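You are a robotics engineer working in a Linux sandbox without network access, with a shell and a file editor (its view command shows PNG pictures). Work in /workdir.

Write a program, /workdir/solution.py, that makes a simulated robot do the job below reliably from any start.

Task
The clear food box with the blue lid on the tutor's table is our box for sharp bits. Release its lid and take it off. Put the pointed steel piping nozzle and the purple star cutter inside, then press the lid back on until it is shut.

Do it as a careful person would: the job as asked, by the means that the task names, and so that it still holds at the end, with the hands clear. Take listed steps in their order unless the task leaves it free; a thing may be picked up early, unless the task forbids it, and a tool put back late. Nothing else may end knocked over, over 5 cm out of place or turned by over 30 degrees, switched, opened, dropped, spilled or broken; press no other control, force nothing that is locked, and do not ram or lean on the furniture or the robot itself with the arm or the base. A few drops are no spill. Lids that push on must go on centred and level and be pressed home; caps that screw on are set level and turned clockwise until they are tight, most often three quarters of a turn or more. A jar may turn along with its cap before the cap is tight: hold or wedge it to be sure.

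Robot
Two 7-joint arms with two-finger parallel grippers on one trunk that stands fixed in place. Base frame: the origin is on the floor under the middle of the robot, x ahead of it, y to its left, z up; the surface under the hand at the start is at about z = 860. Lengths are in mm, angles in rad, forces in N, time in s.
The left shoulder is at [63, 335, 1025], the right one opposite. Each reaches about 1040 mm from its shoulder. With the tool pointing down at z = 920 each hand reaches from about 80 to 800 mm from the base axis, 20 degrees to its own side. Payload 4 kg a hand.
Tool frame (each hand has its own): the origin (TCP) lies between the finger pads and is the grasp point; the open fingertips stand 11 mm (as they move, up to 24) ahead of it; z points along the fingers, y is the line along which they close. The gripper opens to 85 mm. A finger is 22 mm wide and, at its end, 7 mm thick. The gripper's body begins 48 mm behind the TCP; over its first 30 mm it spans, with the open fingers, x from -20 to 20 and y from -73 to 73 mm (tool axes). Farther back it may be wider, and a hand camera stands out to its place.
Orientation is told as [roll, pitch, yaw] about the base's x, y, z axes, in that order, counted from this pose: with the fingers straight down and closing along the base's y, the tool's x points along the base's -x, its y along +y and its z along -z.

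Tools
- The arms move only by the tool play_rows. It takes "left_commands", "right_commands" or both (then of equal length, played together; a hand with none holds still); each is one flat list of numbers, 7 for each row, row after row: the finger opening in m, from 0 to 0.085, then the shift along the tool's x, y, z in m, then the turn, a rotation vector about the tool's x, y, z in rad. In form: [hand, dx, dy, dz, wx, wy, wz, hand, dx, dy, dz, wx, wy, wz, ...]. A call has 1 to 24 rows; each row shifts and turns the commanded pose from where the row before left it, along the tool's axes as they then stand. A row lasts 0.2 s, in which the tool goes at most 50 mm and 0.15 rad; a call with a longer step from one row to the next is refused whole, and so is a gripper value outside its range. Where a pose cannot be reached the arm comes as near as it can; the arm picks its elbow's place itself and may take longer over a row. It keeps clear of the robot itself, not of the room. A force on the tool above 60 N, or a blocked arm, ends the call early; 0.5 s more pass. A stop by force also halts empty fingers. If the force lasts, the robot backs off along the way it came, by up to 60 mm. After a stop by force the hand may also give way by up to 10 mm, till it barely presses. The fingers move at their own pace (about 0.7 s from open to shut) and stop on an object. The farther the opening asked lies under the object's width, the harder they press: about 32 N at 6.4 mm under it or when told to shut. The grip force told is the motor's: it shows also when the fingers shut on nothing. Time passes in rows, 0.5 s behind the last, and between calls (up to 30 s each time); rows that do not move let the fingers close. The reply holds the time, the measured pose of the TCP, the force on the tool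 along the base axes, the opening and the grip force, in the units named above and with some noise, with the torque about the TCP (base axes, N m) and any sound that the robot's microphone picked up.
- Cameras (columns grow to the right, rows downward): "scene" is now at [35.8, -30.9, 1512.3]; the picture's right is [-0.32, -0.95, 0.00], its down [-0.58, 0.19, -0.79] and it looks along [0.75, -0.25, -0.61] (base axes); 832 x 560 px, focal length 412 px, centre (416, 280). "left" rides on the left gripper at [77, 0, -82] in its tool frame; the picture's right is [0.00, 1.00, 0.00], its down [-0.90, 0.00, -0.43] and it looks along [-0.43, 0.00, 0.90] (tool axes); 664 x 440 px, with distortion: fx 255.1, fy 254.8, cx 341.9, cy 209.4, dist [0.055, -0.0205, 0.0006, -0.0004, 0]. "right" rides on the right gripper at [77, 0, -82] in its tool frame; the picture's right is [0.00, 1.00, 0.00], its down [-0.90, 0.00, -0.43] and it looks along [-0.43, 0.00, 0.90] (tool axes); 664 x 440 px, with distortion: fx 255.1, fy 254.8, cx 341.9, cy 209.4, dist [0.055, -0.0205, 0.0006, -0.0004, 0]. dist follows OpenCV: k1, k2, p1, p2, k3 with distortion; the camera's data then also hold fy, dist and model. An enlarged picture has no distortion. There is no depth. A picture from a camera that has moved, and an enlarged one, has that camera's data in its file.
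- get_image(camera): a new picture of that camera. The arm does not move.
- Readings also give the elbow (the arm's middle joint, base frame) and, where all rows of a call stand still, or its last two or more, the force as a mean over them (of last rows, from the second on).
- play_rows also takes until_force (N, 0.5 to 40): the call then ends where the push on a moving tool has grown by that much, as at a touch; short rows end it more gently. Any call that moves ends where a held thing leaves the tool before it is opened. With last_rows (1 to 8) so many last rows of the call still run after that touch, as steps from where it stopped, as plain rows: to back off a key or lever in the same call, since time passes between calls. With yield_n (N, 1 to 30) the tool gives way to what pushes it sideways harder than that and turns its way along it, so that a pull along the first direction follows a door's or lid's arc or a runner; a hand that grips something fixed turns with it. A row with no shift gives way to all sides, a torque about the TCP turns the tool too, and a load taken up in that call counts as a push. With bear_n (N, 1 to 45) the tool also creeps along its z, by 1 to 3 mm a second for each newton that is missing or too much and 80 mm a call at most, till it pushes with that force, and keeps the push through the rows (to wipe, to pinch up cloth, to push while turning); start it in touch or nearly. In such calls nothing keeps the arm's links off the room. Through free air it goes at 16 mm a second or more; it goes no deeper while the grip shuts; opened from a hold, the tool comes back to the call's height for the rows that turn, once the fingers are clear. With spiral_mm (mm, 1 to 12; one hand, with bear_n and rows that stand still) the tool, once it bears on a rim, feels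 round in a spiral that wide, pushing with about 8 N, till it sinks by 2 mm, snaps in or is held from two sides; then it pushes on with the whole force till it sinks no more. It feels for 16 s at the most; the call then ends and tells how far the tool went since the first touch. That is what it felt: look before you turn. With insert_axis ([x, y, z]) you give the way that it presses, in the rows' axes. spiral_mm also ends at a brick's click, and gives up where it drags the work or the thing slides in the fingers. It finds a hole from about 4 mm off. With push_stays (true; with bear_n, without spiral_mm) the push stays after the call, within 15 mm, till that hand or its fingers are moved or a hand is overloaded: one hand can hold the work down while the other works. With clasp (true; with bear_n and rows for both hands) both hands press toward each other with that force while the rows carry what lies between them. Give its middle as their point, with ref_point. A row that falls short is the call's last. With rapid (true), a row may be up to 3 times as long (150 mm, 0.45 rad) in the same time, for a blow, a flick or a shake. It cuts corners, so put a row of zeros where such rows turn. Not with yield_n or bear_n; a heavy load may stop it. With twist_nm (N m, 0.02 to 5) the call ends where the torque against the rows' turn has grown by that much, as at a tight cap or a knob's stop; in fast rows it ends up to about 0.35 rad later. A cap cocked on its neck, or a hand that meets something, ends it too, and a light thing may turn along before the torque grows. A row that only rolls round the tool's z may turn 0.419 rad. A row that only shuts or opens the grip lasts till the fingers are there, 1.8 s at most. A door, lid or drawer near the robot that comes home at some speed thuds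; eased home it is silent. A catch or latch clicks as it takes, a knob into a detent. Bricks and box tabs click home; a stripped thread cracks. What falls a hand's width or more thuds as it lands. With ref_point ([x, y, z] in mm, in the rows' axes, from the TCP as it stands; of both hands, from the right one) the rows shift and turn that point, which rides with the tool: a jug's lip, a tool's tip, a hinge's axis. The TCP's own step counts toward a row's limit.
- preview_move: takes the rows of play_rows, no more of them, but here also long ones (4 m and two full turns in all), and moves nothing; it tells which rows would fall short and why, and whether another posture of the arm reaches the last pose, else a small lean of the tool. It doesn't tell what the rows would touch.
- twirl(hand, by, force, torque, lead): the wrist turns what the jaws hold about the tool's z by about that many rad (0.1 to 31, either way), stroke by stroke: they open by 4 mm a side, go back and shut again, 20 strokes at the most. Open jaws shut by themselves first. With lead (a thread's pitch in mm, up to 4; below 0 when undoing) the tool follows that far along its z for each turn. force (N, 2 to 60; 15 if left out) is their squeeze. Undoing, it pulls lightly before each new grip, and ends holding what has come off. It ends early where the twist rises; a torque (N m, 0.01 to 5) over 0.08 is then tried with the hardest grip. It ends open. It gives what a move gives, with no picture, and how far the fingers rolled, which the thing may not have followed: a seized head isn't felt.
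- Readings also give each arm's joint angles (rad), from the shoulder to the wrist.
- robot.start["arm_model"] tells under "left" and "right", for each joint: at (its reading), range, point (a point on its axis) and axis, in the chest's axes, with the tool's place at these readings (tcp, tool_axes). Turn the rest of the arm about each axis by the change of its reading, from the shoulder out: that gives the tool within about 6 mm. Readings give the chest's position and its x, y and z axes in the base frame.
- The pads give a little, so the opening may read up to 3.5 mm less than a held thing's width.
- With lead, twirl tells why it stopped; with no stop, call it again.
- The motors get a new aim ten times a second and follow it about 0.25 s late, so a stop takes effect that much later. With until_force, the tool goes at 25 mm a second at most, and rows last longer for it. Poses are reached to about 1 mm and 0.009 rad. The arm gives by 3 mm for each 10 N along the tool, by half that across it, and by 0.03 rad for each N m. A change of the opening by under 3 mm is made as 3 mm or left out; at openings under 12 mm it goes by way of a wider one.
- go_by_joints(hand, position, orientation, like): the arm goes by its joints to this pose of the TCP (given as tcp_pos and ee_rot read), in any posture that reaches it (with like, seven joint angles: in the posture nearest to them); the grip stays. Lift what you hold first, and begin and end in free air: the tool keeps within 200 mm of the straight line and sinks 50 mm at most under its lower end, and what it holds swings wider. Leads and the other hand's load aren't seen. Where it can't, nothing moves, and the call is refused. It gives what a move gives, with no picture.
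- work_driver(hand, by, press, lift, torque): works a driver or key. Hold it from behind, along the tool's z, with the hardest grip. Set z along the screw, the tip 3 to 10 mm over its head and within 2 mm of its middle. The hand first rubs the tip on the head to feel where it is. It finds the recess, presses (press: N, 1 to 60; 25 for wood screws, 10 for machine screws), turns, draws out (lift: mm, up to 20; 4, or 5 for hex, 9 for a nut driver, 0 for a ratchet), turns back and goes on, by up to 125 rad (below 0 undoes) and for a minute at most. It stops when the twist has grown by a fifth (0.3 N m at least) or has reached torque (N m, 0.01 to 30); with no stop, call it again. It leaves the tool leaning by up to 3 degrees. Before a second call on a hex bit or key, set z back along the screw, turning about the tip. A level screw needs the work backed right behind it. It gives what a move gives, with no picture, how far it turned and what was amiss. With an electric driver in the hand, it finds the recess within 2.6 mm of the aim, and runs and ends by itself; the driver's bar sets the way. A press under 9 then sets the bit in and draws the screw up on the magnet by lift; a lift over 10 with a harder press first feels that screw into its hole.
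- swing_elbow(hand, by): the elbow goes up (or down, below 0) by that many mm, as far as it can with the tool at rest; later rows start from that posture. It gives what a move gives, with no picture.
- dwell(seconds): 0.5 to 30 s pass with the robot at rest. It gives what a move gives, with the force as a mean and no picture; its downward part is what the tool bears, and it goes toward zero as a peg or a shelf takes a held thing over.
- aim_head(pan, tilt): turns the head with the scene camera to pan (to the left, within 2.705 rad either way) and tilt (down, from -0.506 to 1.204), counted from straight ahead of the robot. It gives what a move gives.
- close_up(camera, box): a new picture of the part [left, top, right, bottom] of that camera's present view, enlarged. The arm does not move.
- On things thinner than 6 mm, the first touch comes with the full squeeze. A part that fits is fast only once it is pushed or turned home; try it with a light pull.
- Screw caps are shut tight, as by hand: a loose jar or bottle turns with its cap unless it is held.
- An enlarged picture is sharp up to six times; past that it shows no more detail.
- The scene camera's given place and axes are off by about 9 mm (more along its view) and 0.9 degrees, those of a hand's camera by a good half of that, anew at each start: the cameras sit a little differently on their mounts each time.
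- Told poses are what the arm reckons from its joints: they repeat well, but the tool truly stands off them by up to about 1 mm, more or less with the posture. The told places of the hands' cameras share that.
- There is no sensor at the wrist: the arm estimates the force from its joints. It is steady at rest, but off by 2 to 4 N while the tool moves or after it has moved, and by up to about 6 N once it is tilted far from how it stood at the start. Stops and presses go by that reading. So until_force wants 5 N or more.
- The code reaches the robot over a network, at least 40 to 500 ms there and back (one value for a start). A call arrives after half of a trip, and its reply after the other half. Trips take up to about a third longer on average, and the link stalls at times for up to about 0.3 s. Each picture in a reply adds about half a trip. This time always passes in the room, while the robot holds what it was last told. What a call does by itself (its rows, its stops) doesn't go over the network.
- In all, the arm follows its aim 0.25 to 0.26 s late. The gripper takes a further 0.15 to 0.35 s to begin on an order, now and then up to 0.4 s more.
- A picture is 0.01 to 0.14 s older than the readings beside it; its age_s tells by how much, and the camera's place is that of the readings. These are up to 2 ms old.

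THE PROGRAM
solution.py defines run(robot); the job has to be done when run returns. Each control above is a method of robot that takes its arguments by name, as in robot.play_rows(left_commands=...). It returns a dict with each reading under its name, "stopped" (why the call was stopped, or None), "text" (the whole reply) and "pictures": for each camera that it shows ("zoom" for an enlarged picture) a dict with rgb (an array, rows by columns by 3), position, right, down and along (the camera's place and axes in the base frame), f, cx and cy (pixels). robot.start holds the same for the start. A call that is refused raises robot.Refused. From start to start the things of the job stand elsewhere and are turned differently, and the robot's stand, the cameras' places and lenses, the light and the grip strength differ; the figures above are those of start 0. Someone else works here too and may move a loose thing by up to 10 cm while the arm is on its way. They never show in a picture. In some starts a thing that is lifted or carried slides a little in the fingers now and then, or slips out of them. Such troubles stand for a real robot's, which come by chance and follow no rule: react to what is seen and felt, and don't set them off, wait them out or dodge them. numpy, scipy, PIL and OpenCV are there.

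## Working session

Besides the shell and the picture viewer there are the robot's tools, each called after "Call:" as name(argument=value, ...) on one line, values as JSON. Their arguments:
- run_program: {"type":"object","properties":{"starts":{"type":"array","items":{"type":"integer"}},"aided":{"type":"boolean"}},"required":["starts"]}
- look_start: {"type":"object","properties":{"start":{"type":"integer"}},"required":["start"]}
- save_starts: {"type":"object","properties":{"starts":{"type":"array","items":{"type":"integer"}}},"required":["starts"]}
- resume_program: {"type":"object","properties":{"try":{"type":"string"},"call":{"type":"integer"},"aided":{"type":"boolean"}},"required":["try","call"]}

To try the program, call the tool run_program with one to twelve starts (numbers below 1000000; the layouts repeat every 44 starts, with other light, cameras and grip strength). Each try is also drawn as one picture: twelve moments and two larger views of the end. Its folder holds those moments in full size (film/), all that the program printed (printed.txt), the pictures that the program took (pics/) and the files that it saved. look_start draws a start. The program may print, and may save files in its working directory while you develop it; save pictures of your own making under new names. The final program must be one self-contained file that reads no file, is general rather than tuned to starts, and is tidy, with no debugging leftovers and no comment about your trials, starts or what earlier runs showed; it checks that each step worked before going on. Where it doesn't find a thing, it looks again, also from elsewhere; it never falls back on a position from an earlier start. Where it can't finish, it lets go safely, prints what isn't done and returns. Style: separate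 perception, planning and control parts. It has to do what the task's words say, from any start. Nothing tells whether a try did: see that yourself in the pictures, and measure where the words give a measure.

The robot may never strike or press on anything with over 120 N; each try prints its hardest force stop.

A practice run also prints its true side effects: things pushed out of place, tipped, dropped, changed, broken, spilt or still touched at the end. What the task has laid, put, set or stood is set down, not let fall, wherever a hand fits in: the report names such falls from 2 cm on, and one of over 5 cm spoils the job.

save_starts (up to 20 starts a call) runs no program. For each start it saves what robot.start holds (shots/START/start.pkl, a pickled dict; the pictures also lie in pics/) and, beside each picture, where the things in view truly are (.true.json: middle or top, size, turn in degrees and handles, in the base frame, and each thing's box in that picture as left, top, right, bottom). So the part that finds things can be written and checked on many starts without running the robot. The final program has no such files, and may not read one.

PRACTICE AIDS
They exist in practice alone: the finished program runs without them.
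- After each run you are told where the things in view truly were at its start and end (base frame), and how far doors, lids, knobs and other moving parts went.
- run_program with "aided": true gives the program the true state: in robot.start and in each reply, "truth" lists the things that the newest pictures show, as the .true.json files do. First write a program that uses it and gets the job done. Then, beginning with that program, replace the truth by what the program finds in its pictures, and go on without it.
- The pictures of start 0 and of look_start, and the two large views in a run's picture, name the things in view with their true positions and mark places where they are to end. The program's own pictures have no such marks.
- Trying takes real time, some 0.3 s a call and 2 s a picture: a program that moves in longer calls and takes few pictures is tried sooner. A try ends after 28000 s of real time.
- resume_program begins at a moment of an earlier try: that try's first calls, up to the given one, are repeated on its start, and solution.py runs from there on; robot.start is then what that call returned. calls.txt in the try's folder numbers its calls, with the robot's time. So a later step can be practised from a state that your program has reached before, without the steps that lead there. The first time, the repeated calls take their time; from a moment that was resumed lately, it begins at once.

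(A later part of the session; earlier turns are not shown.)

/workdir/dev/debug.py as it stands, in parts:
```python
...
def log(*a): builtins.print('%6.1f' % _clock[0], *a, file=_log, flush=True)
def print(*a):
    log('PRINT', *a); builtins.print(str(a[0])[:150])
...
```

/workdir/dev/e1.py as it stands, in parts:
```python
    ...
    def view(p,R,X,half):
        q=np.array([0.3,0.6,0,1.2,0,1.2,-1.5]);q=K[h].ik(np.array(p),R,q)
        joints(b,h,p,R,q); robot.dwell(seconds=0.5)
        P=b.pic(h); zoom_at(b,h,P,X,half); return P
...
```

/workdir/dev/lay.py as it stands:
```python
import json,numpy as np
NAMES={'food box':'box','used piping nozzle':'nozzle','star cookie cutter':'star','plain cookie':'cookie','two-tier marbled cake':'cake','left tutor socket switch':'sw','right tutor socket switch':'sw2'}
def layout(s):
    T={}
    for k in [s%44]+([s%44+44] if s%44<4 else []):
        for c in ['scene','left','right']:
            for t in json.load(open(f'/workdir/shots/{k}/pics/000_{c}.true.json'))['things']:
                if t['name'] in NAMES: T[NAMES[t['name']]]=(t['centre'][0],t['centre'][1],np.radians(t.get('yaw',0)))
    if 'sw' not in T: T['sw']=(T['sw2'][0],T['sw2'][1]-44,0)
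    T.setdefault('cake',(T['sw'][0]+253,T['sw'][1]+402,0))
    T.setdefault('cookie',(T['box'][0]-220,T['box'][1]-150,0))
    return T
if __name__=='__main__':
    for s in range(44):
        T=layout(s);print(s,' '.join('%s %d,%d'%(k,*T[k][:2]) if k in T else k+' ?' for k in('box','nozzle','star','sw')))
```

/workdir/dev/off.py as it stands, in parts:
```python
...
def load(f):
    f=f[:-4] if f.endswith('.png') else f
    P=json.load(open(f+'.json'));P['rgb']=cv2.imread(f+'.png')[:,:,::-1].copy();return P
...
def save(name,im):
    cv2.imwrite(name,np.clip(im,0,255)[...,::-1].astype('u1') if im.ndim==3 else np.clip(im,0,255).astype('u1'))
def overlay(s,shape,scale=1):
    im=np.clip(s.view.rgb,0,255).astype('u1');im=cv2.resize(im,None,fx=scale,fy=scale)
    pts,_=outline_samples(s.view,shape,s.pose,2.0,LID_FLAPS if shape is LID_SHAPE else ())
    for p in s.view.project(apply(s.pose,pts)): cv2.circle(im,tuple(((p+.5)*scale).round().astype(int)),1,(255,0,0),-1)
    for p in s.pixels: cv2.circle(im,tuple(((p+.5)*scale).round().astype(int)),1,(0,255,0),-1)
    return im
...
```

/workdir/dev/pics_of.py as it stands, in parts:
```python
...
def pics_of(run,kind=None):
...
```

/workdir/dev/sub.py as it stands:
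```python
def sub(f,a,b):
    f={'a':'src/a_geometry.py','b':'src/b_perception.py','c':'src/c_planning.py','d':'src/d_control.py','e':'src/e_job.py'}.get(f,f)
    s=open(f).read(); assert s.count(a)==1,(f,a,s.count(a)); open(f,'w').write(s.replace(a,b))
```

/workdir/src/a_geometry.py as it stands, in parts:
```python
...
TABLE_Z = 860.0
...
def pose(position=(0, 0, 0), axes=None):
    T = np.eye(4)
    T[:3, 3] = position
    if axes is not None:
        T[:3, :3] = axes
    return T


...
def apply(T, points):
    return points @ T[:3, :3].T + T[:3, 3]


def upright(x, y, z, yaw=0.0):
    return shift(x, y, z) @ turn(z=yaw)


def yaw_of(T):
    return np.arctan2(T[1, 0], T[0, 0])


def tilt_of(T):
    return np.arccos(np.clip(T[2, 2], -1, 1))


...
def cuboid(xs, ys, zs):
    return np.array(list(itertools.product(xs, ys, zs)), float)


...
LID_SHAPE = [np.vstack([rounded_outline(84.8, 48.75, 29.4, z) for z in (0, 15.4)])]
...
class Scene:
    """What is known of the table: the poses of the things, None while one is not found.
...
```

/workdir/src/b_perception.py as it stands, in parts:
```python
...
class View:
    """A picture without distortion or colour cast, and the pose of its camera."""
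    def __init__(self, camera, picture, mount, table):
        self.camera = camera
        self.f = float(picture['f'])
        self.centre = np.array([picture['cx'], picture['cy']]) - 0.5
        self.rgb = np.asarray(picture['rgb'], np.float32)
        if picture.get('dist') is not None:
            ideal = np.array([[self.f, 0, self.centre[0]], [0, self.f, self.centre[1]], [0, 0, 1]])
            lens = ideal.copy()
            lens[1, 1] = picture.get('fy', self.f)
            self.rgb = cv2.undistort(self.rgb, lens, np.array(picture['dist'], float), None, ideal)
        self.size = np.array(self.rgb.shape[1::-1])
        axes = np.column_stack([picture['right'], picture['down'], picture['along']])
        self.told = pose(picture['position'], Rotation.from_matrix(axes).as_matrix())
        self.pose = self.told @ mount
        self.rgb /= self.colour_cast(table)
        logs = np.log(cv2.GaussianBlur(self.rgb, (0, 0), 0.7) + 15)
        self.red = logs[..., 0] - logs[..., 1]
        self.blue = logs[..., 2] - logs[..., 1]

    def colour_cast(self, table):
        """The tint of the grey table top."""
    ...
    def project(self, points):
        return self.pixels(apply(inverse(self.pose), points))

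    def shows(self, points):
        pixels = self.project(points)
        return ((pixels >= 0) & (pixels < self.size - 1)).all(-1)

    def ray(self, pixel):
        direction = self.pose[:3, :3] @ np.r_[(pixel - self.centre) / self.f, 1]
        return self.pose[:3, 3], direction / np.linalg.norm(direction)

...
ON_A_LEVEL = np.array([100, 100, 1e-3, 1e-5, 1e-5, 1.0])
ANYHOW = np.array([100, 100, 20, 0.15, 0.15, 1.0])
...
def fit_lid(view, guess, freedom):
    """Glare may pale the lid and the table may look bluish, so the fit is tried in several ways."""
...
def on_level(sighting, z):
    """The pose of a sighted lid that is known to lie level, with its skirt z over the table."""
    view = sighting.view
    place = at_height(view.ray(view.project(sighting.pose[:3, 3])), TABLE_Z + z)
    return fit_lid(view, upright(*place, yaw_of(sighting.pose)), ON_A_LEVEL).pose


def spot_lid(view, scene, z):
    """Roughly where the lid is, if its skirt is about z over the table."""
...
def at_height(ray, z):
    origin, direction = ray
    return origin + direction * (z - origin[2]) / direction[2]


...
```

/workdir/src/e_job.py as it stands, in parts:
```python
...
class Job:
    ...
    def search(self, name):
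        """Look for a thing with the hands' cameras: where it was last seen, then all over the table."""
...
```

View /tmp/o.png

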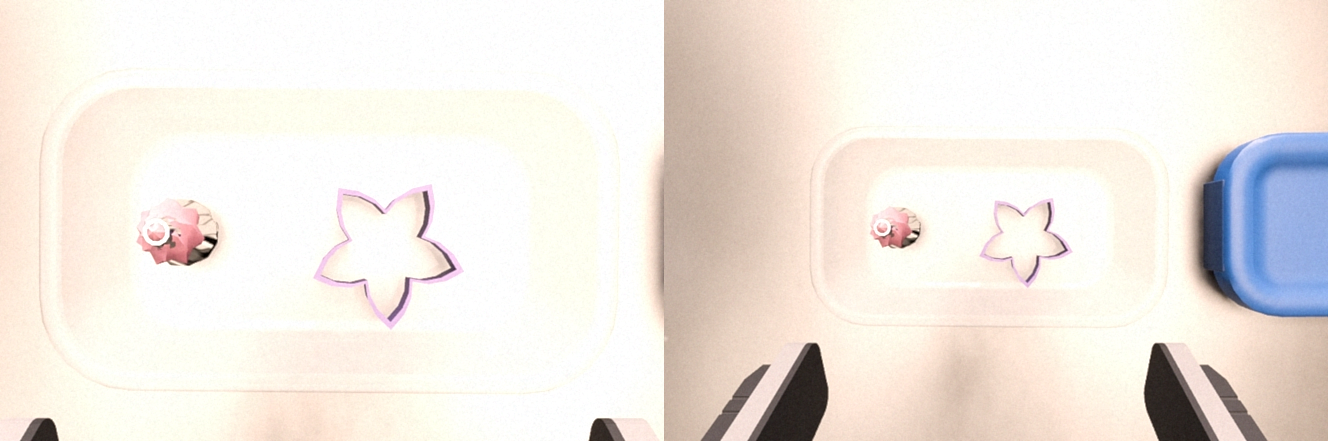

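```bash
cd /workdir; cat > /tmp/t4.py <<'EOF'
import re,glob,numpy as np
rows=[]
for f in sorted(glob.glob('runs/03[1-5]*/log.txt')):
    L=open(f).read().split('\n')
    for i,l in enumerate(L):
        m=re.search(r'=  box (left|right) (False|\(([-\d.]+) ([-\d.]+) [-\d.]+ y([-\d.]+)).*truth \(\[([-\d.]+), ([-\d.]+), [-\d.]+\], ([-\d.]+)',l)
        if m:
            sc=eval(L[i-1].split('fit box')[1])
            ctx=[x for x in L[:i] if '>>' in x][-1].split()[2]
            e=None if m[2]=='False' else (round(float(m[3])-float(m[6]),1),round(float(m[4])-float(m[7]),1),round((float(m[5])-float(m[8])+90)%180-90,1))
            rows.append((f[5:-8],ctx,sc,e))
for r in sorted(rows,key=lambda r:r[2][-1])[:28]: print(r)
for ctx in set(r[1] for r in rows):
    E=np.array([r[3] for r in rows if r[1]==ctx and r[3]]); print(ctx,len(E),E.std(0).round(2),np.abs(E).max(0), np.percentile([r[2][-1] for r in rows if r[1]==ctx and r[3]],[5,25,50,95]))
EOF
./py /tmp/t4.py
```

```text
('035_start30', 'put_lid_on', [0.06, 0.1], None)
('035_start30', 'put_lid_on', [0.1, 0.1], None)
('035_start30', 'put_lid_on', [0.12, 0.12], None)
('035_start30', 'put_lid_on', [0.13, 0.13], None)
('035_start30', 'put_lid_on', [0.16, 0.16], None)
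('035_start30', 'put_in', [0.17, 0.17], None)
('035_start30', 'put_lid_on', [0.17, 0.17], None)
('035_start30', 'put_lid_on', [0.18, 0.18], None)
('035_start30', 'put_lid_on', [0.19, 0.19], None)
('035_start30', 'put_lid_on', [0.2, 0.2], None)
('035_start23', 'set_down', [0.23, 0.23, 0.21], (-0.9, 0.8, -1.1))
('035_start23', 'put_in', [0.24, 0.24, 0.22], (0.1, 0.2, 0.0))
('035_start29', 'set_down', [0.22, 0.22], None)
('035_start30', 'set_down', [0.27, 0.27, 0.24], (-1.2, 0.1, -0.4))
('035_start22', 'set_down', [0.26, 0.26, 0.25], (-1.0, -0.1, 0.5))
('035_start27', 'set_down', [0.25, 0.24, 0.26], (0.7, 2.2, -0.1))
('035_start27', 'put_in', [0.28, 0.28, 0.27], (0.7, 2.2, 0.1))
('035_start29', 'put_in', [0.25, 0.25, 0.27], (-1.6, -0.7, 0.4))
('035_start30', 'put_lid_on', [0.27, 0.27, 0.27], (-0.7, 0.3, -1.1))
('035_start22', 'put_in', [0.33, 0.33, 0.31], (-0.7, -0.1, 0.2))
('035_start31', 'set_down', [0.27, 0.27, 0.31], (1.7, 0.4, -0.9))
('034_start19', 'put_in', [0.04, 0.3, 0.33], (0.9, 0.5, 0.9))
('032_start18', 'put_in', [0.43, 0.43, 0.34], (0.9, 0.7, -0.5))
('034_start20', 'put_in', [0.35, 0.35, 0.34], (-0.2, 0.4, 0.0))
('035_start25', 'set_down', [0.26, 0.26, 0.34], (1.1, 2.6, 0.6))
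('031_start9', 'put_in', [0.24, 0.24, 0.35], (-0.3, 2.1, -0.7))
('035_start23', 'put_in', [0.41, 0.41, 0.35], (4.0, -1.6, 2.9))
('035_start27', 'put_in', [0.41, 0.41, 0.35], (1.7, 1.7, -0.1))
set_down 52 [1.37 1.23 0.57] [3.8 2.6 2.1] [0.2555 0.39   0.46   0.56  ]
search 1 [0. 0. 0.] [0.9 0.5 0.4] [0.5 0.5 0.5 0.5]
put_in 53 [1.51 1.26 0.67] [4.1 3.2 2.9] [0.294 0.37  0.41  0.48 ]
put_lid_on 28 [0.71 1.04 0.47] [1.4 1.7 1.1] [0.39   0.4675 0.53   0.6365]
```

```bash
cd /workdir; grep -v 'go_b' runs/035_start30/log.txt | grep -B14 -A3 'no hand has' | sed 's/ M \[[^]]*\]//' | cut -c1-165; grep ' plan \|>> ' runs/035_start30/log.txt | head -22 | cut -c1-140
```

```text
 375.8       fit lid [1.0, 1.0, 1.0]
 375.8  =  lid scene (601.4 -227.1 870.0 y-89.5 t0.0)  truth ([600.0, -229.0, 878.0], 91.0, 0, 370)
 375.8       fit box [0.42, 0.42, 0.44]
 375.8  =  box scene (596.8 -17.9 860.0 y88.6 t0.0)  truth ([598.0, -18.0, 890.0], 90.0, 0, 376)
 375.8 >> put_lid_on #225
 384.5  -  plan left cost 0.2 None [0.75, 0.52, 0.0, 1.36, 0.34, 0.97, -0.91] [0.75, 0.52, -0.0, 1.37, 0.35, 0.97, -0.92]
 384.5       fit box [0.27, 0.27, 0.27]
 384.5  =  box left (597.3 -17.7 860.0 y88.9 t0.0)  truth ([598.0, -18.0, 890.0], 90.0, 0, 384)
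 384.5 >> take_lid #229
 387.7    #230 play l 1  [556.0, -17.8, 1012.3] [0.002, 0.424, -3.138] F [1.0, -0.6, 0.1] gap 29.6  
 392.6  -  plan left cost 2.1 (597.3 -17.7 913.0 y-91.1 t0.0) [1.06, 0.95, -0.5, 1.3, 1.49, 1.32, -0.51] [1.08, 0.94, -0.46, 1.31, 1.47, 1.3, -0.52]
 392.6       fit lid [0.55, 0.55, 0.55]
 392.6  =  lid left (534.2 -293.6 912.9 y-12.0 t9.0)  truth ([600.0, -229.0, 878.0], 91.0, 0, 393)
 394.1    #234 play l 1  [461.5, -228.1, 933.2] [-0.972, 0.003, 1.58] F [2.1, -1.3, -1.5] gap 29.6  
 394.1 PRINT Trouble: no hand has a free route.
 394.1 >> let_go #234
 397.4    #235 play l 13  [407.6, -229.0, 971.1] [-0.972, -0.003, 1.579] F [2.7, -0.6, -0.9] gap 29.6  
 398.5    #236 play l 2  [407.9, -229.3, 1000.4] [-0.97, -0.005, 1.58] F [2.1, -1.2, -2.8] gap 29.6  
  18.3 >> survey #5
  26.8  -  plan left cost 0.8 None [0.63, 0.55, -0.0, 1.09, 0.1, 1.25, -1.49] [0.62, 0.55, -0.02, 1.09, 0.12, 1.25, -1.5]
  50.8  -  plan right cost 0.7 None [0.38, 0.55, -0.5, 1.15, 0.46, 1.32, 0.24] [0.38, 0.56, -0.5, 1.14, 0.46, 1.32, 0.24]
  70.3 >> survey #37
  70.3 >> open_box #41
  81.0  -  plan right cost 0.4 (598.1 -19.6 860.0 y89.9 t0.0) [-0.2, 0.85, 0.0, 1.47, -1.11, 1.4, 2.32] [-0.22, 0.85, -0.04, 1.47, -1.09, 1.
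  99.0  -  plan left cost 1.2 None [0.78, 0.53, -0.5, 2.0, 1.57, 1.1, -0.76] [0.78, 0.53, -0.5, 2.0, 1.57, 1.1, -0.76]
 129.7 >> lay_lid_down left #71
 152.1 >> survey #81
 152.1 >> put_in nozzle #87
 171.1  -  plan left cost 1.4 (597.8 32.3 864.0 y-90.3 t0.0) [0.22, 0.16, 0.0, 1.81, -0.0, 1.16, 0.63] [0.22, 0.16, -0.0, 1.82, 0.0, 1.16, 0
 186.0 >> set_down nozzle #105
 209.8 >> survey #115
 209.8 >> put_in star #120
 219.3  -  plan right cost 2.4 (596.4 -33.9 864.0 y178.6 t0.0) [-0.19, 0.43, -0.0, 1.48, 0.0, 1.22, -0.19] [-0.19, 0.44, -0.0, 1.48, 0.0, 1.
 226.3  -  plan right cost 2.4 (596.4 -33.9 864.0 y178.6 t0.0) [-0.1, 0.65, 0.0, 1.12, 0.0, 1.38, -0.24] [-0.1, 0.65, -0.0, 1.11, 0.0, 1.38,
 241.9 >> let_go #139
 245.7 >> survey #140
 245.7 >> search star #145
 254.4  -  plan right cost 0.1 None [-0.17, 0.19, -0.0, 1.78, -0.1, 0.76, 0.22] [-0.16, 0.19, 0.01, 1.78, -0.1, 0.76, 0.22]
 258.1  -  plan right cost 0.1 None [0.6, 0.68, 0.0, 1.01, 0.16, 1.06, -0.39] [0.62, 0.68, 0.02, 1.0, 0.14, 1.07, -0.39]
 258.1 >> put_in star #152
```

```bash
cd /workdir; cat > /tmp/t5.py <<'EOF'
from off import *
from pics_of import *
for m,w,z in pics_of('runs/035_start30','lid'):
    if 392<m['t']<393:
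        sc=Scene(**m['scene']); v=View(m['camera'],load(w),m['mount'],sc.table); print(z)
        ims=[]
        for g in (sc.lid,spot_lid(v,sc,20)):
            s=fit_lid(v,g,ANYHOW); print(g[:3,3],s.pose[:3,3],s.support, len(s.points)); ims.append(overlay(s,LID_SHAPE))
        save('/tmp/o.png',np.hstack(ims))
EOF
./py /tmp/t5.py
```

```text
[]
[ 601.39 -227.11  870.  ] [ 598.34 -229.89  873.37] 0.4956140350877193 113
[ 634.48 -317.74  880.  ] [ 534.17 -293.58  913.02] 0.5458515283842795 125
```

View /tmp/o.png

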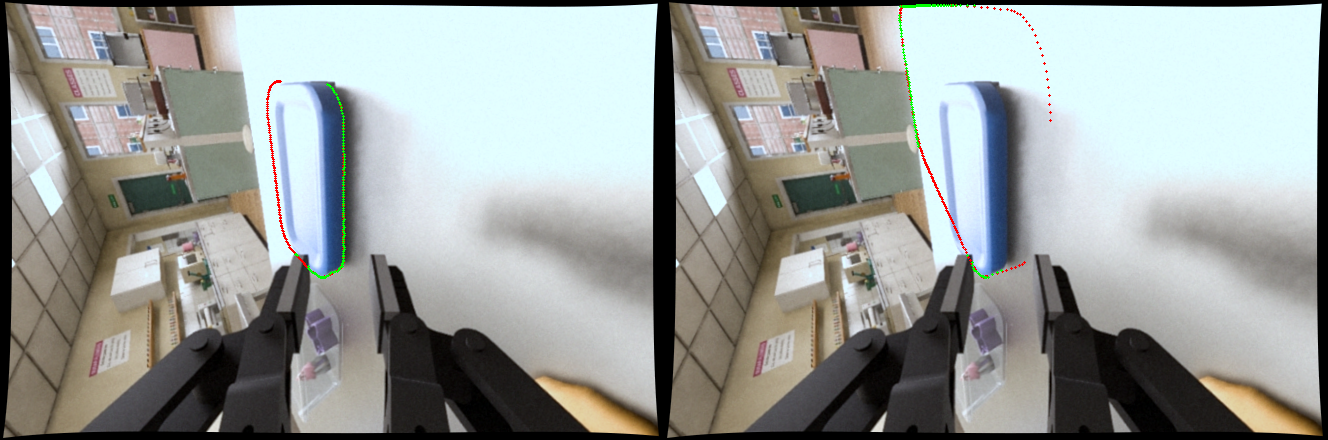

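```bash
cd /workdir; cat > dev/reg.py <<'EOF'
"""reg.py kind out.pkl [glob...]: replay the recorded looks with the present perception"""
from off import *
from pics_of import *
import multiprocessing as mp
class Replay(Eyes):
    def __init__(s,m,zooms):
        s.scene=Scene(**m['scene']); s.mounts={m['camera']:m['mount']}; s.zooms=[View(m['camera'],load(z),m['mount'],s.scene.table) for z in zooms]
    def enlarge(s,view,T,half_sizes):
        px=view.project(apply(T,cuboid(*[(-h,h) for h in half_sizes]))); low,high=px.min(0),px.max(0)
        half=view.size*np.clip(((high-low)/view.size).max()/2,1/12,1/2)
        if half[0]>0.4*view.size[0]: return view
        mag=view.size[0]/2/half[0]
        ok=[z for z in s.zooms if z.shows(T[:3,3]) and np.abs(z.project(T[:3,3])/z.size-0.5).max()<0.42 and 0.6<z.f/view.f/mag<1.6]
        return min(ok,key=lambda z:abs(np.log(z.f/view.f/mag))+np.abs(z.project(T[:3,3])/z.size-0.5).max(),default=view)
def one(job):
    run,m,w,z=job; e=Replay(m,z); v=View(m['camera'],load(w),m['mount'],e.scene.table); k=m['kind']
    name={'icing':'nozzle'}.get(k,k); tr=m['truth'].get(name); out=dict(run=run,t=round(m['t']),cam=m['camera'],w=w,z=z,truth=tr,err=None,cal=not np.allclose(m['mount'],np.eye(4)))
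    r=getattr(e,k)(v,*m['args'])
    if r is None or tr is None or abs(tr[3]-m['t'])>1.5: out['found']=r is not None; out['truth']=tr if tr and abs(tr[3]-m['t'])<=1.5 else None; return out
    out['found']=True; c=np.array(tr[0])
    if k=='lid':
        T=r.pose; out['support']=r.support
        if tr[2]<1 and min(abs(c[2]-919),abs(c[2]-878))<1.1: T=on_level(r,round(c[2]-868))
        p=apply(T,np.array([0,0,8.]))
    elif k=='box': p=r[:3,3]+[0,0,30]
    elif k=='star': p=r[0][:3,3]; p[2]=c[2]; out['tipped']=r[1]
    else: p=at_height(r[1],c[2]+3.5); p[2]=c[2]
    out['err']=p-c; return out
if __name__=='__main__':
    cv2.setNumThreads(1)
    kind,dest=sys.argv[1:3]; runs=sorted(sum((glob.glob(g) for g in sys.argv[3:] or ['runs/03[1245]_*']),[]))
    jobs=[(r,m,w,z) for r in runs for m,w,z in pics_of(r,kind)]
    with mp.Pool(2) as P: R=P.map(one,jobs,8)
    pickle.dump(R,open(dest,'wb'))
    for cam in ('scene','hand'):
        S=[r for r in R if (r['cam']=='scene')==(cam=='scene') and r['cal'] and r['truth']]
        E=np.array([np.linalg.norm(r['err']) for r in S if r['err'] is not None])
        print(kind,cam,len(S),'missed',sum(not r['found'] for r in S),'err pct',np.percentile(E,[50,90,98,100]).round(1))
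    print('uncal missed',sum(not r['found'] for r in R if not r['cal']),'of',sum(not r['cal'] for r in R))
EOF
time ./py dev/reg.py lid /tmp/lid0.pkl
```

```text
Traceback (most recent call last):
  File "/workdir/dev/reg.py", line 38, in <module>
    print(kind,cam,len(S),'missed',sum(not r['found'] for r in S),'err pct',np.percentile(E,[50,90,98,100]).round(1))
                                                                            ~~~~~~~~~~~~~^^^^^^^^^^^^^^^^^^
IndexError: index -1 is out of bounds for axis 0 with size 0

real	3m42.035s
user	6m45.794s
sys	0m3.903s
```

```bash
cd /workdir; time (for k in star icing box; do ./py dev/reg.py $k /tmp/${k}0.pkl; done)
```

```text
star scene 117 missed 24 err pct [ 4.2 10.7 11.3 16.9]
star hand 123 missed 4 err pct [ 2.8  3.7  4.3 18.8]
uncal missed 0 of 0
icing scene 86 missed 0 err pct [ 2.8  7.9  8.1 10.1]
icing hand 131 missed 3 err pct [1.2 2.1 3.9 4.1]
uncal missed 0 of 0
box scene 111 missed 1 err pct [2.2 6.4 6.8 8.7]
box hand 145 missed 11 err pct [1.5 2.7 3.9 4.3]
uncal missed 0 of 0
real	3m56.525s
user	6m56.513s
sys	0m41.513s
```

```bash
cd /workdir; cat > /tmp/ed.py <<'EOF'
from sub import sub
sub('dev/reg.py',"    if r is None or tr is None or abs(tr[3]-m['t'])>1.5: out['found']=r is not None; out['truth']=tr if tr and abs(tr[3]-m['t'])<=1.5 else None; return out",
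"    tol=10 if k=='lid' and m['camera']=='scene' else 1.5\n    if r is None or tr is None or abs(tr[3]-m['t'])>tol: out['found']=r is not None; out['truth']=tr if tr and abs(tr[3]-m['t'])<=tol else None; return out")
EOF
./py /tmp/ed.py; ./py dev/reg.py lid /tmp/lid0.pkl; cat > dev/regshow.py <<'EOF'
import pickle,sys,numpy as np
R=pickle.load(open(sys.argv[1],'rb')); lim=float(sys.argv[2])
for r in R:
    if r['truth'] and r['cal'] and (not r['found'] or (r['err'] is not None and np.linalg.norm(r['err'])>lim*(2.5 if r['cam']=='scene' else 1))):
        print(r['run'][5:],r['t'],r['cam'],r['w'].split('/')[-1],r['truth'][:3],None if r['err'] is None else r['err'].round(1),round(r.get('support',0),2))
EOF
./py dev/regshow.py /tmp/lid0.pkl 3.5
```

```text
lid scene 209 missed 0 err pct [  2.3  13.1 111.4 122.2]
lid hand 177 missed 2 err pct [  1.7   2.8   6.2 306.8]
uncal missed 197 of 487
031_start11 457 scene 290_scene.png ([633.0, -124.0, 878.0], 111.0, 0) [-1.9 -8.7 -0. ] 0.83
031_start11 520 scene 329_scene.png ([633.0, -124.0, 878.0], 111.0, 0) [-1.7 -8.6 -0. ] 0.83
032_start11 185 scene 120_scene.png ([622.0, -120.0, 878.0], 110.0, 0) [-0.  -9.5  0. ] 0.83
032_start11 283 scene 188_scene.png ([622.0, -120.0, 878.0], 110.0, 0) [-0.  -9.5  0. ] 0.83
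032_start11 337 scene 223_scene.png ([622.0, -120.0, 878.0], 110.0, 0) [-0.  -9.6  0. ] 0.83
032_start14 165 scene 101_scene.png ([674.0, 101.0, 928.0], 91.0, 11) [-14.4  -5.4  14.6] 0.99
032_start14 177 left 109_left.png ([674.0, 101.0, 928.0], 91.0, 11) [ 3.2  1.9 -5. ] 0.8
032_start14 188 scene 115_scene.png ([674.0, 101.0, 928.0], 91.0, 11) [-14.4  -5.3  14.6] 0.99
032_start14 199 left 122_left.png ([674.0, 101.0, 928.0], 91.0, 11) [ 2.5  1.7 -4.5] 0.79
032_start14 204 left 126_left.png ([674.0, 101.0, 928.0], 91.0, 11) [ 3.3  2.7 -5. ] 0.79
032_start14 226 scene 139_scene.png ([705.0, 102.0, 926.0], 91.0, 13) [-15.1  -5.   15.5] 1.0
032_start14 244 left 151_left.png ([705.0, 102.0, 926.0], 91.0, 13) [ 2.8  2.8 -4.8] 0.77
032_start14 265 scene 163_scene.png ([730.0, 101.0, 924.0], 91.0, 13) [-13.4  -4.8  15.1] 0.99
032_start14 305 scene 187_scene.png ([787.0, 98.0, 903.0], 92.0, 50) [ 89.5  10.7 -47.8] 0.95
032_start14 305 scene 191_scene.png ([787.0, 98.0, 903.0], 92.0, 50) [106.    9.4 -60.1] 0.97
032_start14 305 scene 195_scene.png ([787.0, 98.0, 903.0], 92.0, 50) [103.2  10.1 -58. ] 0.95
032_start14 305 scene 199_scene.png ([787.0, 98.0, 903.0], 92.0, 50) [ 88.1  10.1 -46.8] 0.94
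032_start14 305 scene 203_scene.png ([787.0, 98.0, 903.0], 92.0, 50) [ 98.2   9.2 -54.4] 0.95
032_start14 305 scene 207_scene.png ([787.0, 98.0, 903.0], 92.0, 50) [ 97.9   9.8 -54.1] 0.93
032_start14 305 scene 211_scene.png ([787.0, 98.0, 903.0], 92.0, 50) [ 96.9   9.5 -53.3] 0.92
032_start14 305 scene 215_scene.png ([787.0, 98.0, 903.0], 92.0, 50) [ 86.7  10.  -45.8] 0.95
032_start14 305 scene 219_scene.png ([787.0, 98.0, 903.0], 92.0, 50) [ 97.3   9.4 -53.7] 0.94
032_start15 349 scene 218_scene.png ([635.0, -117.0, 926.0], 90.0, 9) [-13.2   2.5  10.1] 0.86
032_start15 358 left 222_left.png ([635.0, -117.0, 926.0], 90.0, 9) [ 3.2  2.7 -3.3] 0.87
032_start15 398 scene 246_scene.png ([702.0, -308.0, 921.0], 71.0, 0) [-10.2  -0.2   8.4] 1.0
032_start15 448 scene 274_scene.png ([702.0, -343.0, 921.0], 71.0, 0) [-9.9 -0.2  8.3] 0.99
032_start15 496 scene 301_scene.png ([702.0, -344.0, 921.0], 71.0, 0) [-10.1  -0.1   8.2] 1.0
032_start15 543 scene 328_scene.png ([701.0, -344.0, 921.0], 71.0, 0) [-10.   -0.4   8.2] 1.0
032_start15 558 left 336_left.png ([701.0, -344.0, 921.0], 71.0, 0) None 0
032_start15 567 scene 341_scene.png ([701.0, -344.0, 921.0], 71.0, 0) [-10.1  -0.3   8.3] 0.99
032_start15 616 scene 369_scene.png ([701.0, -344.0, 925.0], 71.0, 11) [-9.5  0.1  8.9] 0.97
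032_start15 663 scene 396_scene.png ([701.0, -343.0, 925.0], 71.0, 11) [-10.6  -0.1   8.8] 0.97
032_start15 712 scene 424_scene.png ([704.0, -344.0, 925.0], 71.0, 11) [-10.   -0.4   8.7] 0.98
032_start15 759 scene 451_scene.png ([701.0, -343.0, 925.0], 72.0, 11) [-9.9  0.4  8.8] 0.97
032_start15 769 left 455_left.png ([701.0, -343.0, 925.0], 72.0, 11) [303.7  21.1 -38.2] 0.91
032_start15 786 right 462_right.png ([701.0, -343.0, 925.0], 72.0, 11) None 0
034_start14 176 scene 106_scene.png ([660.0, -129.0, 878.0], 90.0, 0) [ -0.4 -11.8  -0. ] 0.89
034_start14 234 scene 140_scene.png ([660.0, -129.0, 878.0], 90.0, 0) [ -0.5 -11.8  -0. ] 0.88
034_start14 301 scene 180_scene.png ([660.0, -129.0, 878.0], 90.0, 0) [ -0.5 -11.8  -0. ] 0.88
034_start14 375 scene 224_scene.png ([687.0, 102.0, 921.0], 87.0, 0) [-19.9  -6.7  17. ] 0.86
034_start15 350 scene 223_scene.png ([637.0, -119.0, 921.0], 90.0, 0) [-13.2   3.4  10.1] 0.84
034_start19 97 right 061_right.png ([680.0, -155.0, 919.0], 90.0, 0) [0.5 4.2 0. ] 0.67
034_start19 370 scene 230_scene.png ([760.0, -111.0, 921.0], 90.0, 0) [-7.8  1.6  8.6] 0.94
035_start25 102 right 060_right.png ([630.0, -128.0, 919.0], 90.0, 0) [0.4 4.8 0. ] 0.81
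035_start28 78 right 053_right.png ([630.0, -178.0, 919.0], 90.0, 0) [4.2 3.3 0. ] 0.95
035_start28 80 right 056_right.png ([630.0, -178.0, 919.0], 90.0, 0) [4.1 3.5 0. ] 0.96
035_start28 304 right 212_right.png ([640.0, -175.0, 921.0], 90.0, 0) [ 3.3  1.2 -1.2] 1.0
035_start30 393 left 262_left.png ([600.0, -229.0, 878.0], 91.0, 0) [ 46.1 -48.4   0. ] 0.55
```

```bash
cd /workdir; cat > /tmp/ed.py <<'EOF'
from sub import sub
sub('b','''            self.rgb = cv2.undistort(self.rgb, lens, np.array(picture['dist'], float), None, ideal)
''','''            maps = cv2.initUndistortRectifyMap(lens, np.array(picture['dist'], float), None, ideal,
                                               self.rgb.shape[1::-1], cv2.CV_32FC1)
            self.rgb = cv2.remap(self.rgb, *maps, cv2.INTER_LINEAR, borderMode=cv2.BORDER_REPLICATE)
''')
sub('b','''        self.rgb /= self.colour_cast(table)
''','''        cast = self.colour_cast(table)
        self.rgb = np.minimum(self.rgb / cast, 255 / cast.max())  # Glare stays white.
''')
sub('b','''    place = at_height(view.ray(view.project(sighting.pose[:3, 3])), TABLE_Z + z)
    return fit_lid(view, upright(*place, yaw_of(sighting.pose)), ON_A_LEVEL).pose
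''','''    place = at_height(view.ray(view.project(sighting.pose[:3, 3])), TABLE_Z + z)
    rough = upright(*place, yaw_of(sighting.pose))
    return rough if view.camera == 'scene' else fit_lid(view, rough, ON_A_LEVEL).pose
''')
sub('dev/reg.py',"    r=getattr(e,k)(v,*m['args'])","    args=m['args']\n    if k=='lid' and (m['camera']=='scene' or not out['cal']): args=(args[0],ANYHOW)\n    r=getattr(e,k)(v,*args)")
sub('dev/reg.py',"out['support']=r.support","out['support']=r.support; out['raw']=(r.pose[2,3],np.degrees(tilt_of(r.pose)))")
EOF
./py /tmp/ed.py; for k in lid star icing box; do ./py dev/reg.py $k /tmp/${k}1.pkl; done
```

```text
lid scene 209 missed 0 err pct [  2.4  13.1 110.3 119.2]
lid hand 177 missed 1 err pct [1.7 2.6 4.  5.4]
uncal missed 140 of 487
star scene 117 missed 24 err pct [ 4.2 10.7 11.3 16.9]
star hand 123 missed 3 err pct [ 2.8  3.7  4.3 18.8]
uncal missed 0 of 0
icing scene 86 missed 0 err pct [ 2.8  7.9  8.1 10.1]
icing hand 131 missed 3 err pct [1.2 2.2 3.9 4.1]
uncal missed 0 of 0
box scene 111 missed 1 err pct [2.2 6.4 6.8 8.7]
box hand 145 missed 14 err pct [1.6 2.8 3.9 4.3]
uncal missed 0 of 0
```

```bash
cd /workdir; ./py dev/regshow.py /tmp/lid1.pkl 3.5 | grep -v '032_start1[45]'; cat > /tmp/t6.py <<'EOF'
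import pickle,numpy as np,collections
R=pickle.load(open('/tmp/lid1.pkl','rb'))
print(collections.Counter((r['run'][5:],r['cam']) for r in R if not r['cal'] and not r['found']))
P=np.array([r['raw'] for r in R if r['cam']=='scene' and r['cal'] and 'raw' in r and r['truth'][0][2]==878]); print('parked scene',len(P),np.percentile(P,[0,5,50,95,100],axis=0).T.round(1))
P=np.array([r['raw'] for r in R if r['cam']=='scene' and r['cal'] and 'raw' in r and r['truth'][0][2] in(919,921)]); print('on scene',len(P),np.percentile(P,[0,5,50,95,100],axis=0).T.round(1))
P=np.array([r['raw'] for r in R if r['cam']!='scene' and r['cal'] and 'raw' in r and r['truth'][0][2]==878]); print('parked hand',len(P),np.percentile(P,[0,5,50,95,100],axis=0).T.round(1))
P=np.array([r['raw'] for r in R if r['cam']!='scene' and r['cal'] and 'raw' in r and r['truth'][0][2]==921]); print('seated hand',len(P),np.percentile(P,[0,5,50,95,100],axis=0).T.round(1))
for c in (True,False):
  P=np.array([r['support'] for r in R if (r['cam']=='scene')==c and 'support' in r]); print(np.percentile(P,[0,1,5,25,50]).round(2))
EOF
./py /tmp/t6.py; ./py dev/regshow.py /tmp/star1.pkl 4.5; ./py dev/regshow.py /tmp/icing1.pkl 3.5
```

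```text
032_start11 185 scene 120_scene.png ([622.0, -120.0, 878.0], 110.0, 0) [-2.3 -8.8  0. ] 0.82
032_start11 283 scene 188_scene.png ([622.0, -120.0, 878.0], 110.0, 0) [-2.3 -8.9  0. ] 0.83
032_start11 337 scene 223_scene.png ([622.0, -120.0, 878.0], 110.0, 0) [-2.3 -8.8  0. ] 0.82
034_start14 176 scene 106_scene.png ([660.0, -129.0, 878.0], 90.0, 0) [ -1.5 -10.    0. ] 0.88
034_start14 234 scene 140_scene.png ([660.0, -129.0, 878.0], 90.0, 0) [-1.5 -9.9  0. ] 0.88
034_start14 301 scene 180_scene.png ([660.0, -129.0, 878.0], 90.0, 0) [-1.5 -9.9  0. ] 0.88
034_start14 375 scene 224_scene.png ([687.0, 102.0, 921.0], 87.0, 0) [-20.   -6.7  17. ] 0.86
034_start15 350 scene 223_scene.png ([637.0, -119.0, 921.0], 90.0, 0) [-13.    3.3   9.9] 0.85
034_start19 97 right 061_right.png ([680.0, -155.0, 919.0], 90.0, 0) [0.5 4.2 0. ] 0.67
034_start19 370 scene 230_scene.png ([760.0, -111.0, 921.0], 90.0, 0) [-7.8  1.6  8.6] 0.93
035_start28 78 right 053_right.png ([630.0, -178.0, 919.0], 90.0, 0) [4.2 3.3 0. ] 0.95
035_start28 80 right 056_right.png ([630.0, -178.0, 919.0], 90.0, 0) [4.1 3.5 0. ] 0.96
035_start28 304 right 212_right.png ([640.0, -175.0, 921.0], 90.0, 0) [ 3.3  1.2 -1.2] 1.0
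Counter({('032_start16', 'right'): 53, ('032_start19', 'left'): 42, ('032_start19', 'right'): 28, ('032_start16', 'left'): 17})
parked scene 105 [[8.672e+02 8.675e+02 8.703e+02 8.799e+02 8.819e+02]
 [1.000e-01 1.000e-01 3.000e-01 4.500e+00 4.600e+00]]
on scene 86 [[9.061e+02 9.072e+02 9.117e+02 9.218e+02 9.300e+02]
 [0.000e+00 1.000e-01 4.000e-01 3.200e+00 4.000e+00]]
parked hand 33 [[8.686e+02 8.686e+02 8.699e+02 8.705e+02 8.709e+02]
 [6.000e-01 6.000e-01 9.000e-01 2.000e+00 2.200e+00]]
seated hand 38 [[9.105e+02 9.105e+02 9.117e+02 9.122e+02 9.124e+02]
 [2.000e-01 3.000e-01 8.000e-01 1.600e+00 1.700e+00]]
[0.82 0.83 0.83 0.93 1.  ]
[0.6  0.6  0.76 0.93 1.  ]
031_start11 74 scene 047_scene.png ([774.0, -227.0, 870.0], 158.0, 0) None 0
031_start11 86 left 060_left.png ([774.0, -227.0, 870.0], 158.0, 0) None 0
031_start11 183 scene 120_scene.png ([774.0, -227.0, 870.0], 158.0, 0) None 0
031_start11 223 scene 149_scene.png ([774.0, -227.0, 870.0], 158.0, 0) None 0
031_start11 274 scene 181_scene.png ([774.0, -227.0, 870.0], 158.0, 0) None 0
031_start11 308 scene 203_scene.png ([774.0, -227.0, 870.0], 158.0, 0) None 0
031_start11 335 scene 220_scene.png ([774.0, -227.0, 870.0], 158.0, 0) None 0
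031_start11 369 scene 241_scene.png ([774.0, -227.0, 870.0], 158.0, 0) None 0
031_start11 412 scene 266_scene.png ([774.0, -227.0, 870.0], 158.0, 0) None 0
031_start11 457 scene 290_scene.png ([774.0, -227.0, 870.0], 158.0, 0) None 0
031_start11 492 scene 311_scene.png ([774.0, -227.0, 870.0], 158.0, 0) None 0
031_start11 520 scene 329_scene.png ([774.0, -227.0, 870.0], 158.0, 0) None 0
031_start11 555 scene 350_scene.png ([774.0, -227.0, 870.0], 158.0, 0) None 0
031_start11 591 scene 371_scene.png ([774.0, -227.0, 870.0], 158.0, 0) None 0
031_start11 626 scene 392_scene.png ([774.0, -227.0, 870.0], 158.0, 0) None 0
031_start7 73 scene 047_scene.png ([554.0, -207.0, 870.0], -24.0, 0) [-11.2   7.6   0. ] 0
031_start9 74 scene 047_scene.png ([520.0, -19.0, 870.0], 34.0, 0) [-16.8  -1.8   0. ] 0
032_start11 75 scene 051_scene.png ([774.0, -227.0, 870.0], 158.0, 0) None 0
032_start11 88 left 060_left.png ([774.0, -227.0, 870.0], 158.0, 0) None 0
032_start11 185 scene 120_scene.png ([774.0, -227.0, 870.0], 158.0, 0) None 0
032_start11 224 scene 148_scene.png ([774.0, -227.0, 870.0], 158.0, 0) None 0
032_start11 283 scene 188_scene.png ([774.0, -227.0, 870.0], 158.0, 0) None 0
034_start16 71 scene 048_scene.png ([689.0, -104.0, 870.0], -150.0, 0) None 0
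034_start16 163 scene 110_scene.png ([689.0, -104.0, 870.0], -150.0, 0) None 0
034_start16 217 scene 146_scene.png ([689.0, -104.0, 870.0], -150.0, 0) None 0
035_start27 163 scene 104_scene.png ([572.0, -187.0, 870.0], 59.0, 0) None 0
035_start27 222 scene 141_scene.png ([572.0, -187.0, 870.0], 59.0, 0) None 0
035_start30 221 right 151_right.png ([609.0, -393.0, 870.0], 88.0, 0) [18.4  4.   0. ] 0
035_start30 246 scene 167_scene.png ([591.0, -35.0, 874.0], 111.0, 0) None 0
035_start30 254 right 174_right.png ([591.0, -35.0, 874.0], 111.0, 0) None 0
031_start12 78 scene 043_scene.png ([722.0, -109.0, 881.0], -58.0, 0) [10.1  0.9  0. ] 0
032_start11 213 left 140_left.png ([656.0, 258.0, 881.0], 164.0, 0) None 0
032_start17 160 left 117_left.png ([627.0, 48.0, 881.0], 86.0, 0) [-3.2  2.5  0. ] 0
032_start18 210 left 117_left.png ([585.0, 241.0, 881.0], -159.0, 0) None 0
035_start28 163 right 111_right.png ([479.0, 168.0, 881.0], 133.0, 0) [2.8 2.8 0. ] 0
035_start28 166 right 115_right.png ([479.0, 168.0, 881.0], 133.0, 0) [2.7 2.8 0. ] 0
035_start28 193 right 132_right.png ([634.0, -124.0, 885.0], 145.0, 0) [3.5 1.5 0. ] 0
035_start30 171 left 112_left.png ([403.0, 251.0, 881.0], 33.0, 0) [-3.3 -2.1  0. ] 0
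035_start32 86 left 059_left.png ([509.0, -31.0, 881.0], -134.0, 0) None 0
```

```bash
cd /workdir; grep -h 'mount' runs/03[45]*/log.txt | grep -v '\[[0-9.]*\] (\[' | awk '{print}' | cut -c1-175 | head -40; grep ' = ' runs/035_start28/log.txt | head -12 | cut -c1-170
```

```text
  43.1  =  mount [-3.  -1.   4.5 -1.5 -0.4  5.2] (679.8 100.5 911.0 y89.4 t0.0) misfit 0.54 [1.0, 1.0, 1.0, 0.99] ([680.0, 99.0, 919.0], 90.0, 0, 43)
  72.9  =  mount [ 1.3 -2.5  2.5 -8.1 -1.   1.8] (679.9 98.3 911.0 y89.9 t0.0) misfit 0.35 [1.0, 1.0, 1.0, 0.97] ([680.0, 99.0, 919.0], 90.0, 0, 73)
  45.0  =  mount [ 1.4 -0.   0.4  3.8  0.3 -4.4] (630.3 -113.7 911.0 y90.2 t0.0) misfit 0.36 [1.0, 1.0, 1.0, 1.0] ([630.0, -115.0, 919.0], 90.0, 0, 45)
  70.5  =  mount [ -1.4 -10.    1.2   6.1   5.6   0.4] (628.6 -115.4 911.0 y89.7 t0.0) misfit 0.28 [1.0, 1.0, 1.0, 1.0] ([630.0, -115.0, 919.0], 90.0, 0, 70)
  40.1  =  mount [  0.7  -2.9 -12.3   0.8   9.6  -0.7] (785.6 -20.1 911.0 y90.0 t0.0) misfit 0.43 [1.0, 0.95, 1.0, 1.0] ([785.0, -20.0, 919.0], 90.0, 0, 40)
  64.6  =  mount [-2.7  1.2  8.4  1.4  5.9 -4.6] (785.6 -18.5 911.0 y90.1 t0.0) misfit 0.54 [1.0, 1.0, 1.0, 1.0] ([785.0, -20.0, 919.0], 90.0, 0, 65)
  47.3  =  mount [-2.5  3.9 -6.5 -1.  -0.7 -2.8] (679.4 -153.9 911.0 y90.4 t0.0) misfit 0.27 [0.99, 0.84, 0.82, 0.95] ([680.0, -155.0, 919.0], 90.0, 0, 47)
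  75.5  =  mount [-2.6  0.3 13.7  4.5 -1.   3.7] (680.8 -155.8 911.0 y90.1 t0.0) misfit 0.36 [1.0, 1.0, 0.98, 0.97] ([680.0, -155.0, 919.0], 90.0, 0, 76)
  39.7  =  mount [ -1.5   0.4   7.1   7.2  21.2 -10.3] (629.0 -19.6 911.0 y91.2 t0.0) misfit 0.50 [1.0, 1.0, 0.93, 1.0] ([628.0, -20.0, 919.0], 90.0, 0, 40)
  63.2  =  mount [ 0.2 -0.7 -3.2 -4.5  4.4 -6.5] (628.3 -18.7 911.0 y89.6 t0.0) misfit 0.43 [1.0, 1.0, 1.0, 1.0] ([628.0, -20.0, 919.0], 90.0, 0, 63)
  41.9  =  mount [ -3.5   6.7   9.5   4.7 -10.8   6.2] (630.6 -132.1 911.0 y89.9 t0.0) misfit 0.31 [1.0, 1.0, 1.0, 1.0] ([630.0, -132.0, 919.0], 90.0, 0, 42)
  67.2  =  mount [ 2.9  1.5 -5.7  0.1 -3.5 -4.1] (630.6 -130.8 911.0 y89.7 t0.0) misfit 0.22 [1.0, 1.0, 1.0, 1.0] ([630.0, -132.0, 919.0], 90.0, 0, 67)
  45.5  =  mount [-2.  -2.8  8.9  4.9 10.5  6.5] (577.4 30.8 911.0 y90.2 t0.0) misfit 0.26 [1.0, 1.0, 1.0, 1.0] ([578.0, 30.0, 919.0], 90.0, 0, 46)
  73.0  =  mount [  5.7  -3.2  -4.3   2.3  -1.4 -14. ] (577.7 28.6 911.0 y90.0 t0.0) misfit 0.45 [1.0, 1.0, 1.0, 0.99] ([578.0, 30.0, 919.0], 90.0, 0, 73)
  40.9  =  mount [-2.  -0.9 -3.8  2.7 -5.4  9.8] (629.8 -192.0 911.0 y89.9 t0.0) misfit 0.56 [0.95, 1.0, 1.0, 0.96] ([630.0, -192.0, 919.0], 90.0, 0, 41)
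  64.3  =  mount [-5.3  0.9 -3.3 -2.8  6.2  2.4] (630.8 -193.0 911.0 y90.0 t0.0) misfit 0.21 [1.0, 1.0, 0.97, 1.0] ([630.0, -192.0, 919.0], 90.0, 0, 64)
  41.3  =  mount [-2.3 -2.1 -6.3  7.1  0.3 -4.5] (661.5 78.7 911.0 y90.0 t0.0) misfit 0.27 [1.0, 1.0, 0.92, 1.0] ([662.0, 80.0, 919.0], 90.0, 0, 41)
  66.8  =  mount [-0.7  3.6 -2.6 -1.  -4.5  3.3] (663.8 79.3 911.0 y89.9 t0.0) misfit 0.42 [1.0, 1.0, 1.0, 1.0] ([662.0, 80.0, 919.0], 90.0, 0, 67)
  48.7  =  mount [ 5.7 -3.1  2.3 -1.1  6.2 -5.3] (631.2 -128.5 911.0 y90.2 t0.0) misfit 0.58 [1.0, 0.98, 1.0, 0.93] ([630.0, -128.0, 919.0], 90.0, 0, 49)
  77.9  =  mount [ 1.8  3.9 -9.8 -8.3 -3.9 -0.3] (630.2 -125.8 911.0 y90.2 t0.0) misfit 0.26 [1.0, 1.0, 1.0, 1.0] ([630.0, -128.0, 919.0], 90.0, 0, 78)
  43.0  =  mount [ 1.5  1.9 16.   2.9  1.4 -1. ] (590.6 -19.2 911.0 y90.4 t0.0) misfit 0.30 [1.0, 1.0, 1.0, 0.99] ([590.0, -20.0, 919.0], 90.0, 0, 43)
  69.5  =  mount [-3.6 -3.5 -0.9 -0.9 -1.9 -2.6] (588.6 -19.8 911.0 y90.4 t0.0) misfit 0.29 [1.0, 1.0, 1.0, 1.0] ([590.0, -20.0, 919.0], 90.0, 0, 70)
  44.5  =  mount [-1.2 -1.3 -3.5  1.6  7.7  0.2] (680.3 -162.7 911.0 y89.7 t0.0) misfit 0.38 [1.0, 0.94, 0.99, 0.97] ([680.0, -162.0, 919.0], 90.0, 0, 44)
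  69.9  =  mount [ 5.7 -2.9  4.3  5.7 -3.5 -0.5] (680.7 -160.6 911.0 y89.8 t0.0) misfit 0.45 [1.0, 1.0, 0.99, 1.0] ([680.0, -162.0, 919.0], 90.0, 0, 70)
  39.9  =  mount [-4.  -4.2  5.   1.7 -3.2 -2.8] (630.2 -178.6 911.0 y90.1 t0.0) misfit 0.44 [1.0, 1.0, 1.0, 1.0] ([630.0, -178.0, 919.0], 90.0, 0, 40)
  62.9  =  mount [ 1.  -5.5 -0.7 -0.8  7.4 -5.6] (633.7 -176.9 911.0 y89.9 t0.0) misfit 0.37 [1.0, 1.0, 1.0, 1.0] ([630.0, -178.0, 919.0], 90.0, 0, 63)
  47.0  =  mount [ 1.6  3.7  3.3 -3.   6.2  0.9] (629.0 21.1 911.0 y89.9 t0.0) misfit 0.23 [1.0, 1.0, 1.0, 1.0] ([630.0, 21.0, 919.0], 90.0, 0, 47)
  76.3  =  mount [-1.7  0.8 -0.3 -3.4 -0.6 -7.2] (632.1 20.5 911.0 y89.8 t0.0) misfit 0.29 [1.0, 1.0, 1.0, 1.0] ([630.0, 21.0, 919.0], 90.0, 0, 76)
  40.1  =  mount [ 1.9 -4.5  1.5  7.9 -5.9  9.8] (596.0 -19.6 911.0 y89.6 t0.0) misfit 0.47 [1.0, 0.99, 0.78, 0.71] ([596.0, -20.0, 919.0], 90.0, 0, 40)
  64.1  =  mount [-2.2 -1.3 -3.1 -5.5  2.  -6.7] (597.8 -19.0 911.0 y90.6 t0.0) misfit 0.30 [1.0, 1.0, 1.0, 1.0] ([596.0, -20.0, 919.0], 90.0, 0, 64)
  45.3  =  mount [ 1.6 -1.8 10.9  2.4 -8.   3.3] (628.9 -139.5 911.0 y89.6 t0.0) misfit 0.47 [1.0, 0.99, 1.0, 1.0] ([630.0, -139.0, 919.0], 90.0, 0, 45)
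  71.6  =  mount [-0.8  1.6  6.7 -7.  -1.1 -0.9] (632.9 -139.5 911.0 y89.8 t0.0) misfit 0.29 [1.0, 1.0, 1.0, 1.0] ([630.0, -139.0, 919.0], 90.0, 0, 72)
  38.2  =  mount [ 3.2 -3.   1.3  5.7  4.8 -0.5] (680.4 27.5 911.0 y90.0 t0.0) misfit 0.40 [1.0, 1.0, 1.0, 1.0] ([680.0, 27.0, 919.0], 90.0, 0, 38)
  62.9  =  mount [1.  4.  7.3 0.1 3.  1.1] (679.7 29.1 911.0 y90.3 t0.0) misfit 0.39 [1.0, 1.0, 1.0, 1.0] ([680.0, 27.0, 919.0], 90.0, 0, 63)
  18.6  =  lid scene (628.8 -172.4 911.0 y90.2 t0.0)  truth ([630.0, -178.0, 919.0], 90.0, 0, 8)
  39.9  =  mount [-4.  -4.2  5.   1.7 -3.2 -2.8] (630.2 -178.6 911.0 y90.1 t0.0) misfit 0.44 [1.0, 1.0, 1.0, 1.0] ([630.0, -178.0, 919.0], 90.0, 0, 40)
  62.9  =  mount [ 1.  -5.5 -0.7 -0.8  7.4 -5.6] (633.7 -176.9 911.0 y89.9 t0.0) misfit 0.37 [1.0, 1.0, 1.0, 1.0] ([630.0, -178.0, 919.0], 90.0, 0, 63)
  66.4  =  mount [ 0.9 -1.1 -2.7  3.   1.5  1.8] (633.7 -176.9 911.0 y89.9 t0.0) misfit 0.47 [1.0] ([630.0, -178.0, 919.0], 90.0, 0, 63)
  68.2  =  lid scene (633.5 -176.8 911.0 y90.2 t0.0)  truth ([630.0, -178.0, 919.0], 90.0, 0, 63)
  68.2  =  nozzle scene (481.0 170.2 860.0 y0.0 t0.0)  truth ([479.0, 168.0, 881.0], 133.0, 0, 68)
  68.2  =  star scene (737.5 -296.6 860.0 y19.4 t0.0)  truth ([736.0, -300.0, 870.0], -52.0, 0, 68)
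  77.8  =  lid right (634.2 -174.7 911.0 y89.7 t0.0)  truth ([630.0, -178.0, 919.0], 90.0, 0, 78)
  80.0  =  lid right (634.1 -174.5 911.0 y89.7 t0.0)  truth ([630.0, -178.0, 919.0], 90.0, 0, 80)
  95.6  =  lid left (632.4 -177.0 911.0 y91.0 t0.0)  truth ([632.0, -176.0, 919.0], 91.0, 0, 96)
 125.2  =  in hand [ 0.6  1.8 -0.4  0.9  0.2  0.5] (623.9 -177.6 957.0 y-88.5 t15.9) ([620.0, -176.0, 965.0], 91.0, 15, 125)
 145.8  =  lid scene (566.4 21.2 870.0 y-69.3 t0.0)  truth ([564.0, 20.0, 878.0], 111.0, 0, 140)
```

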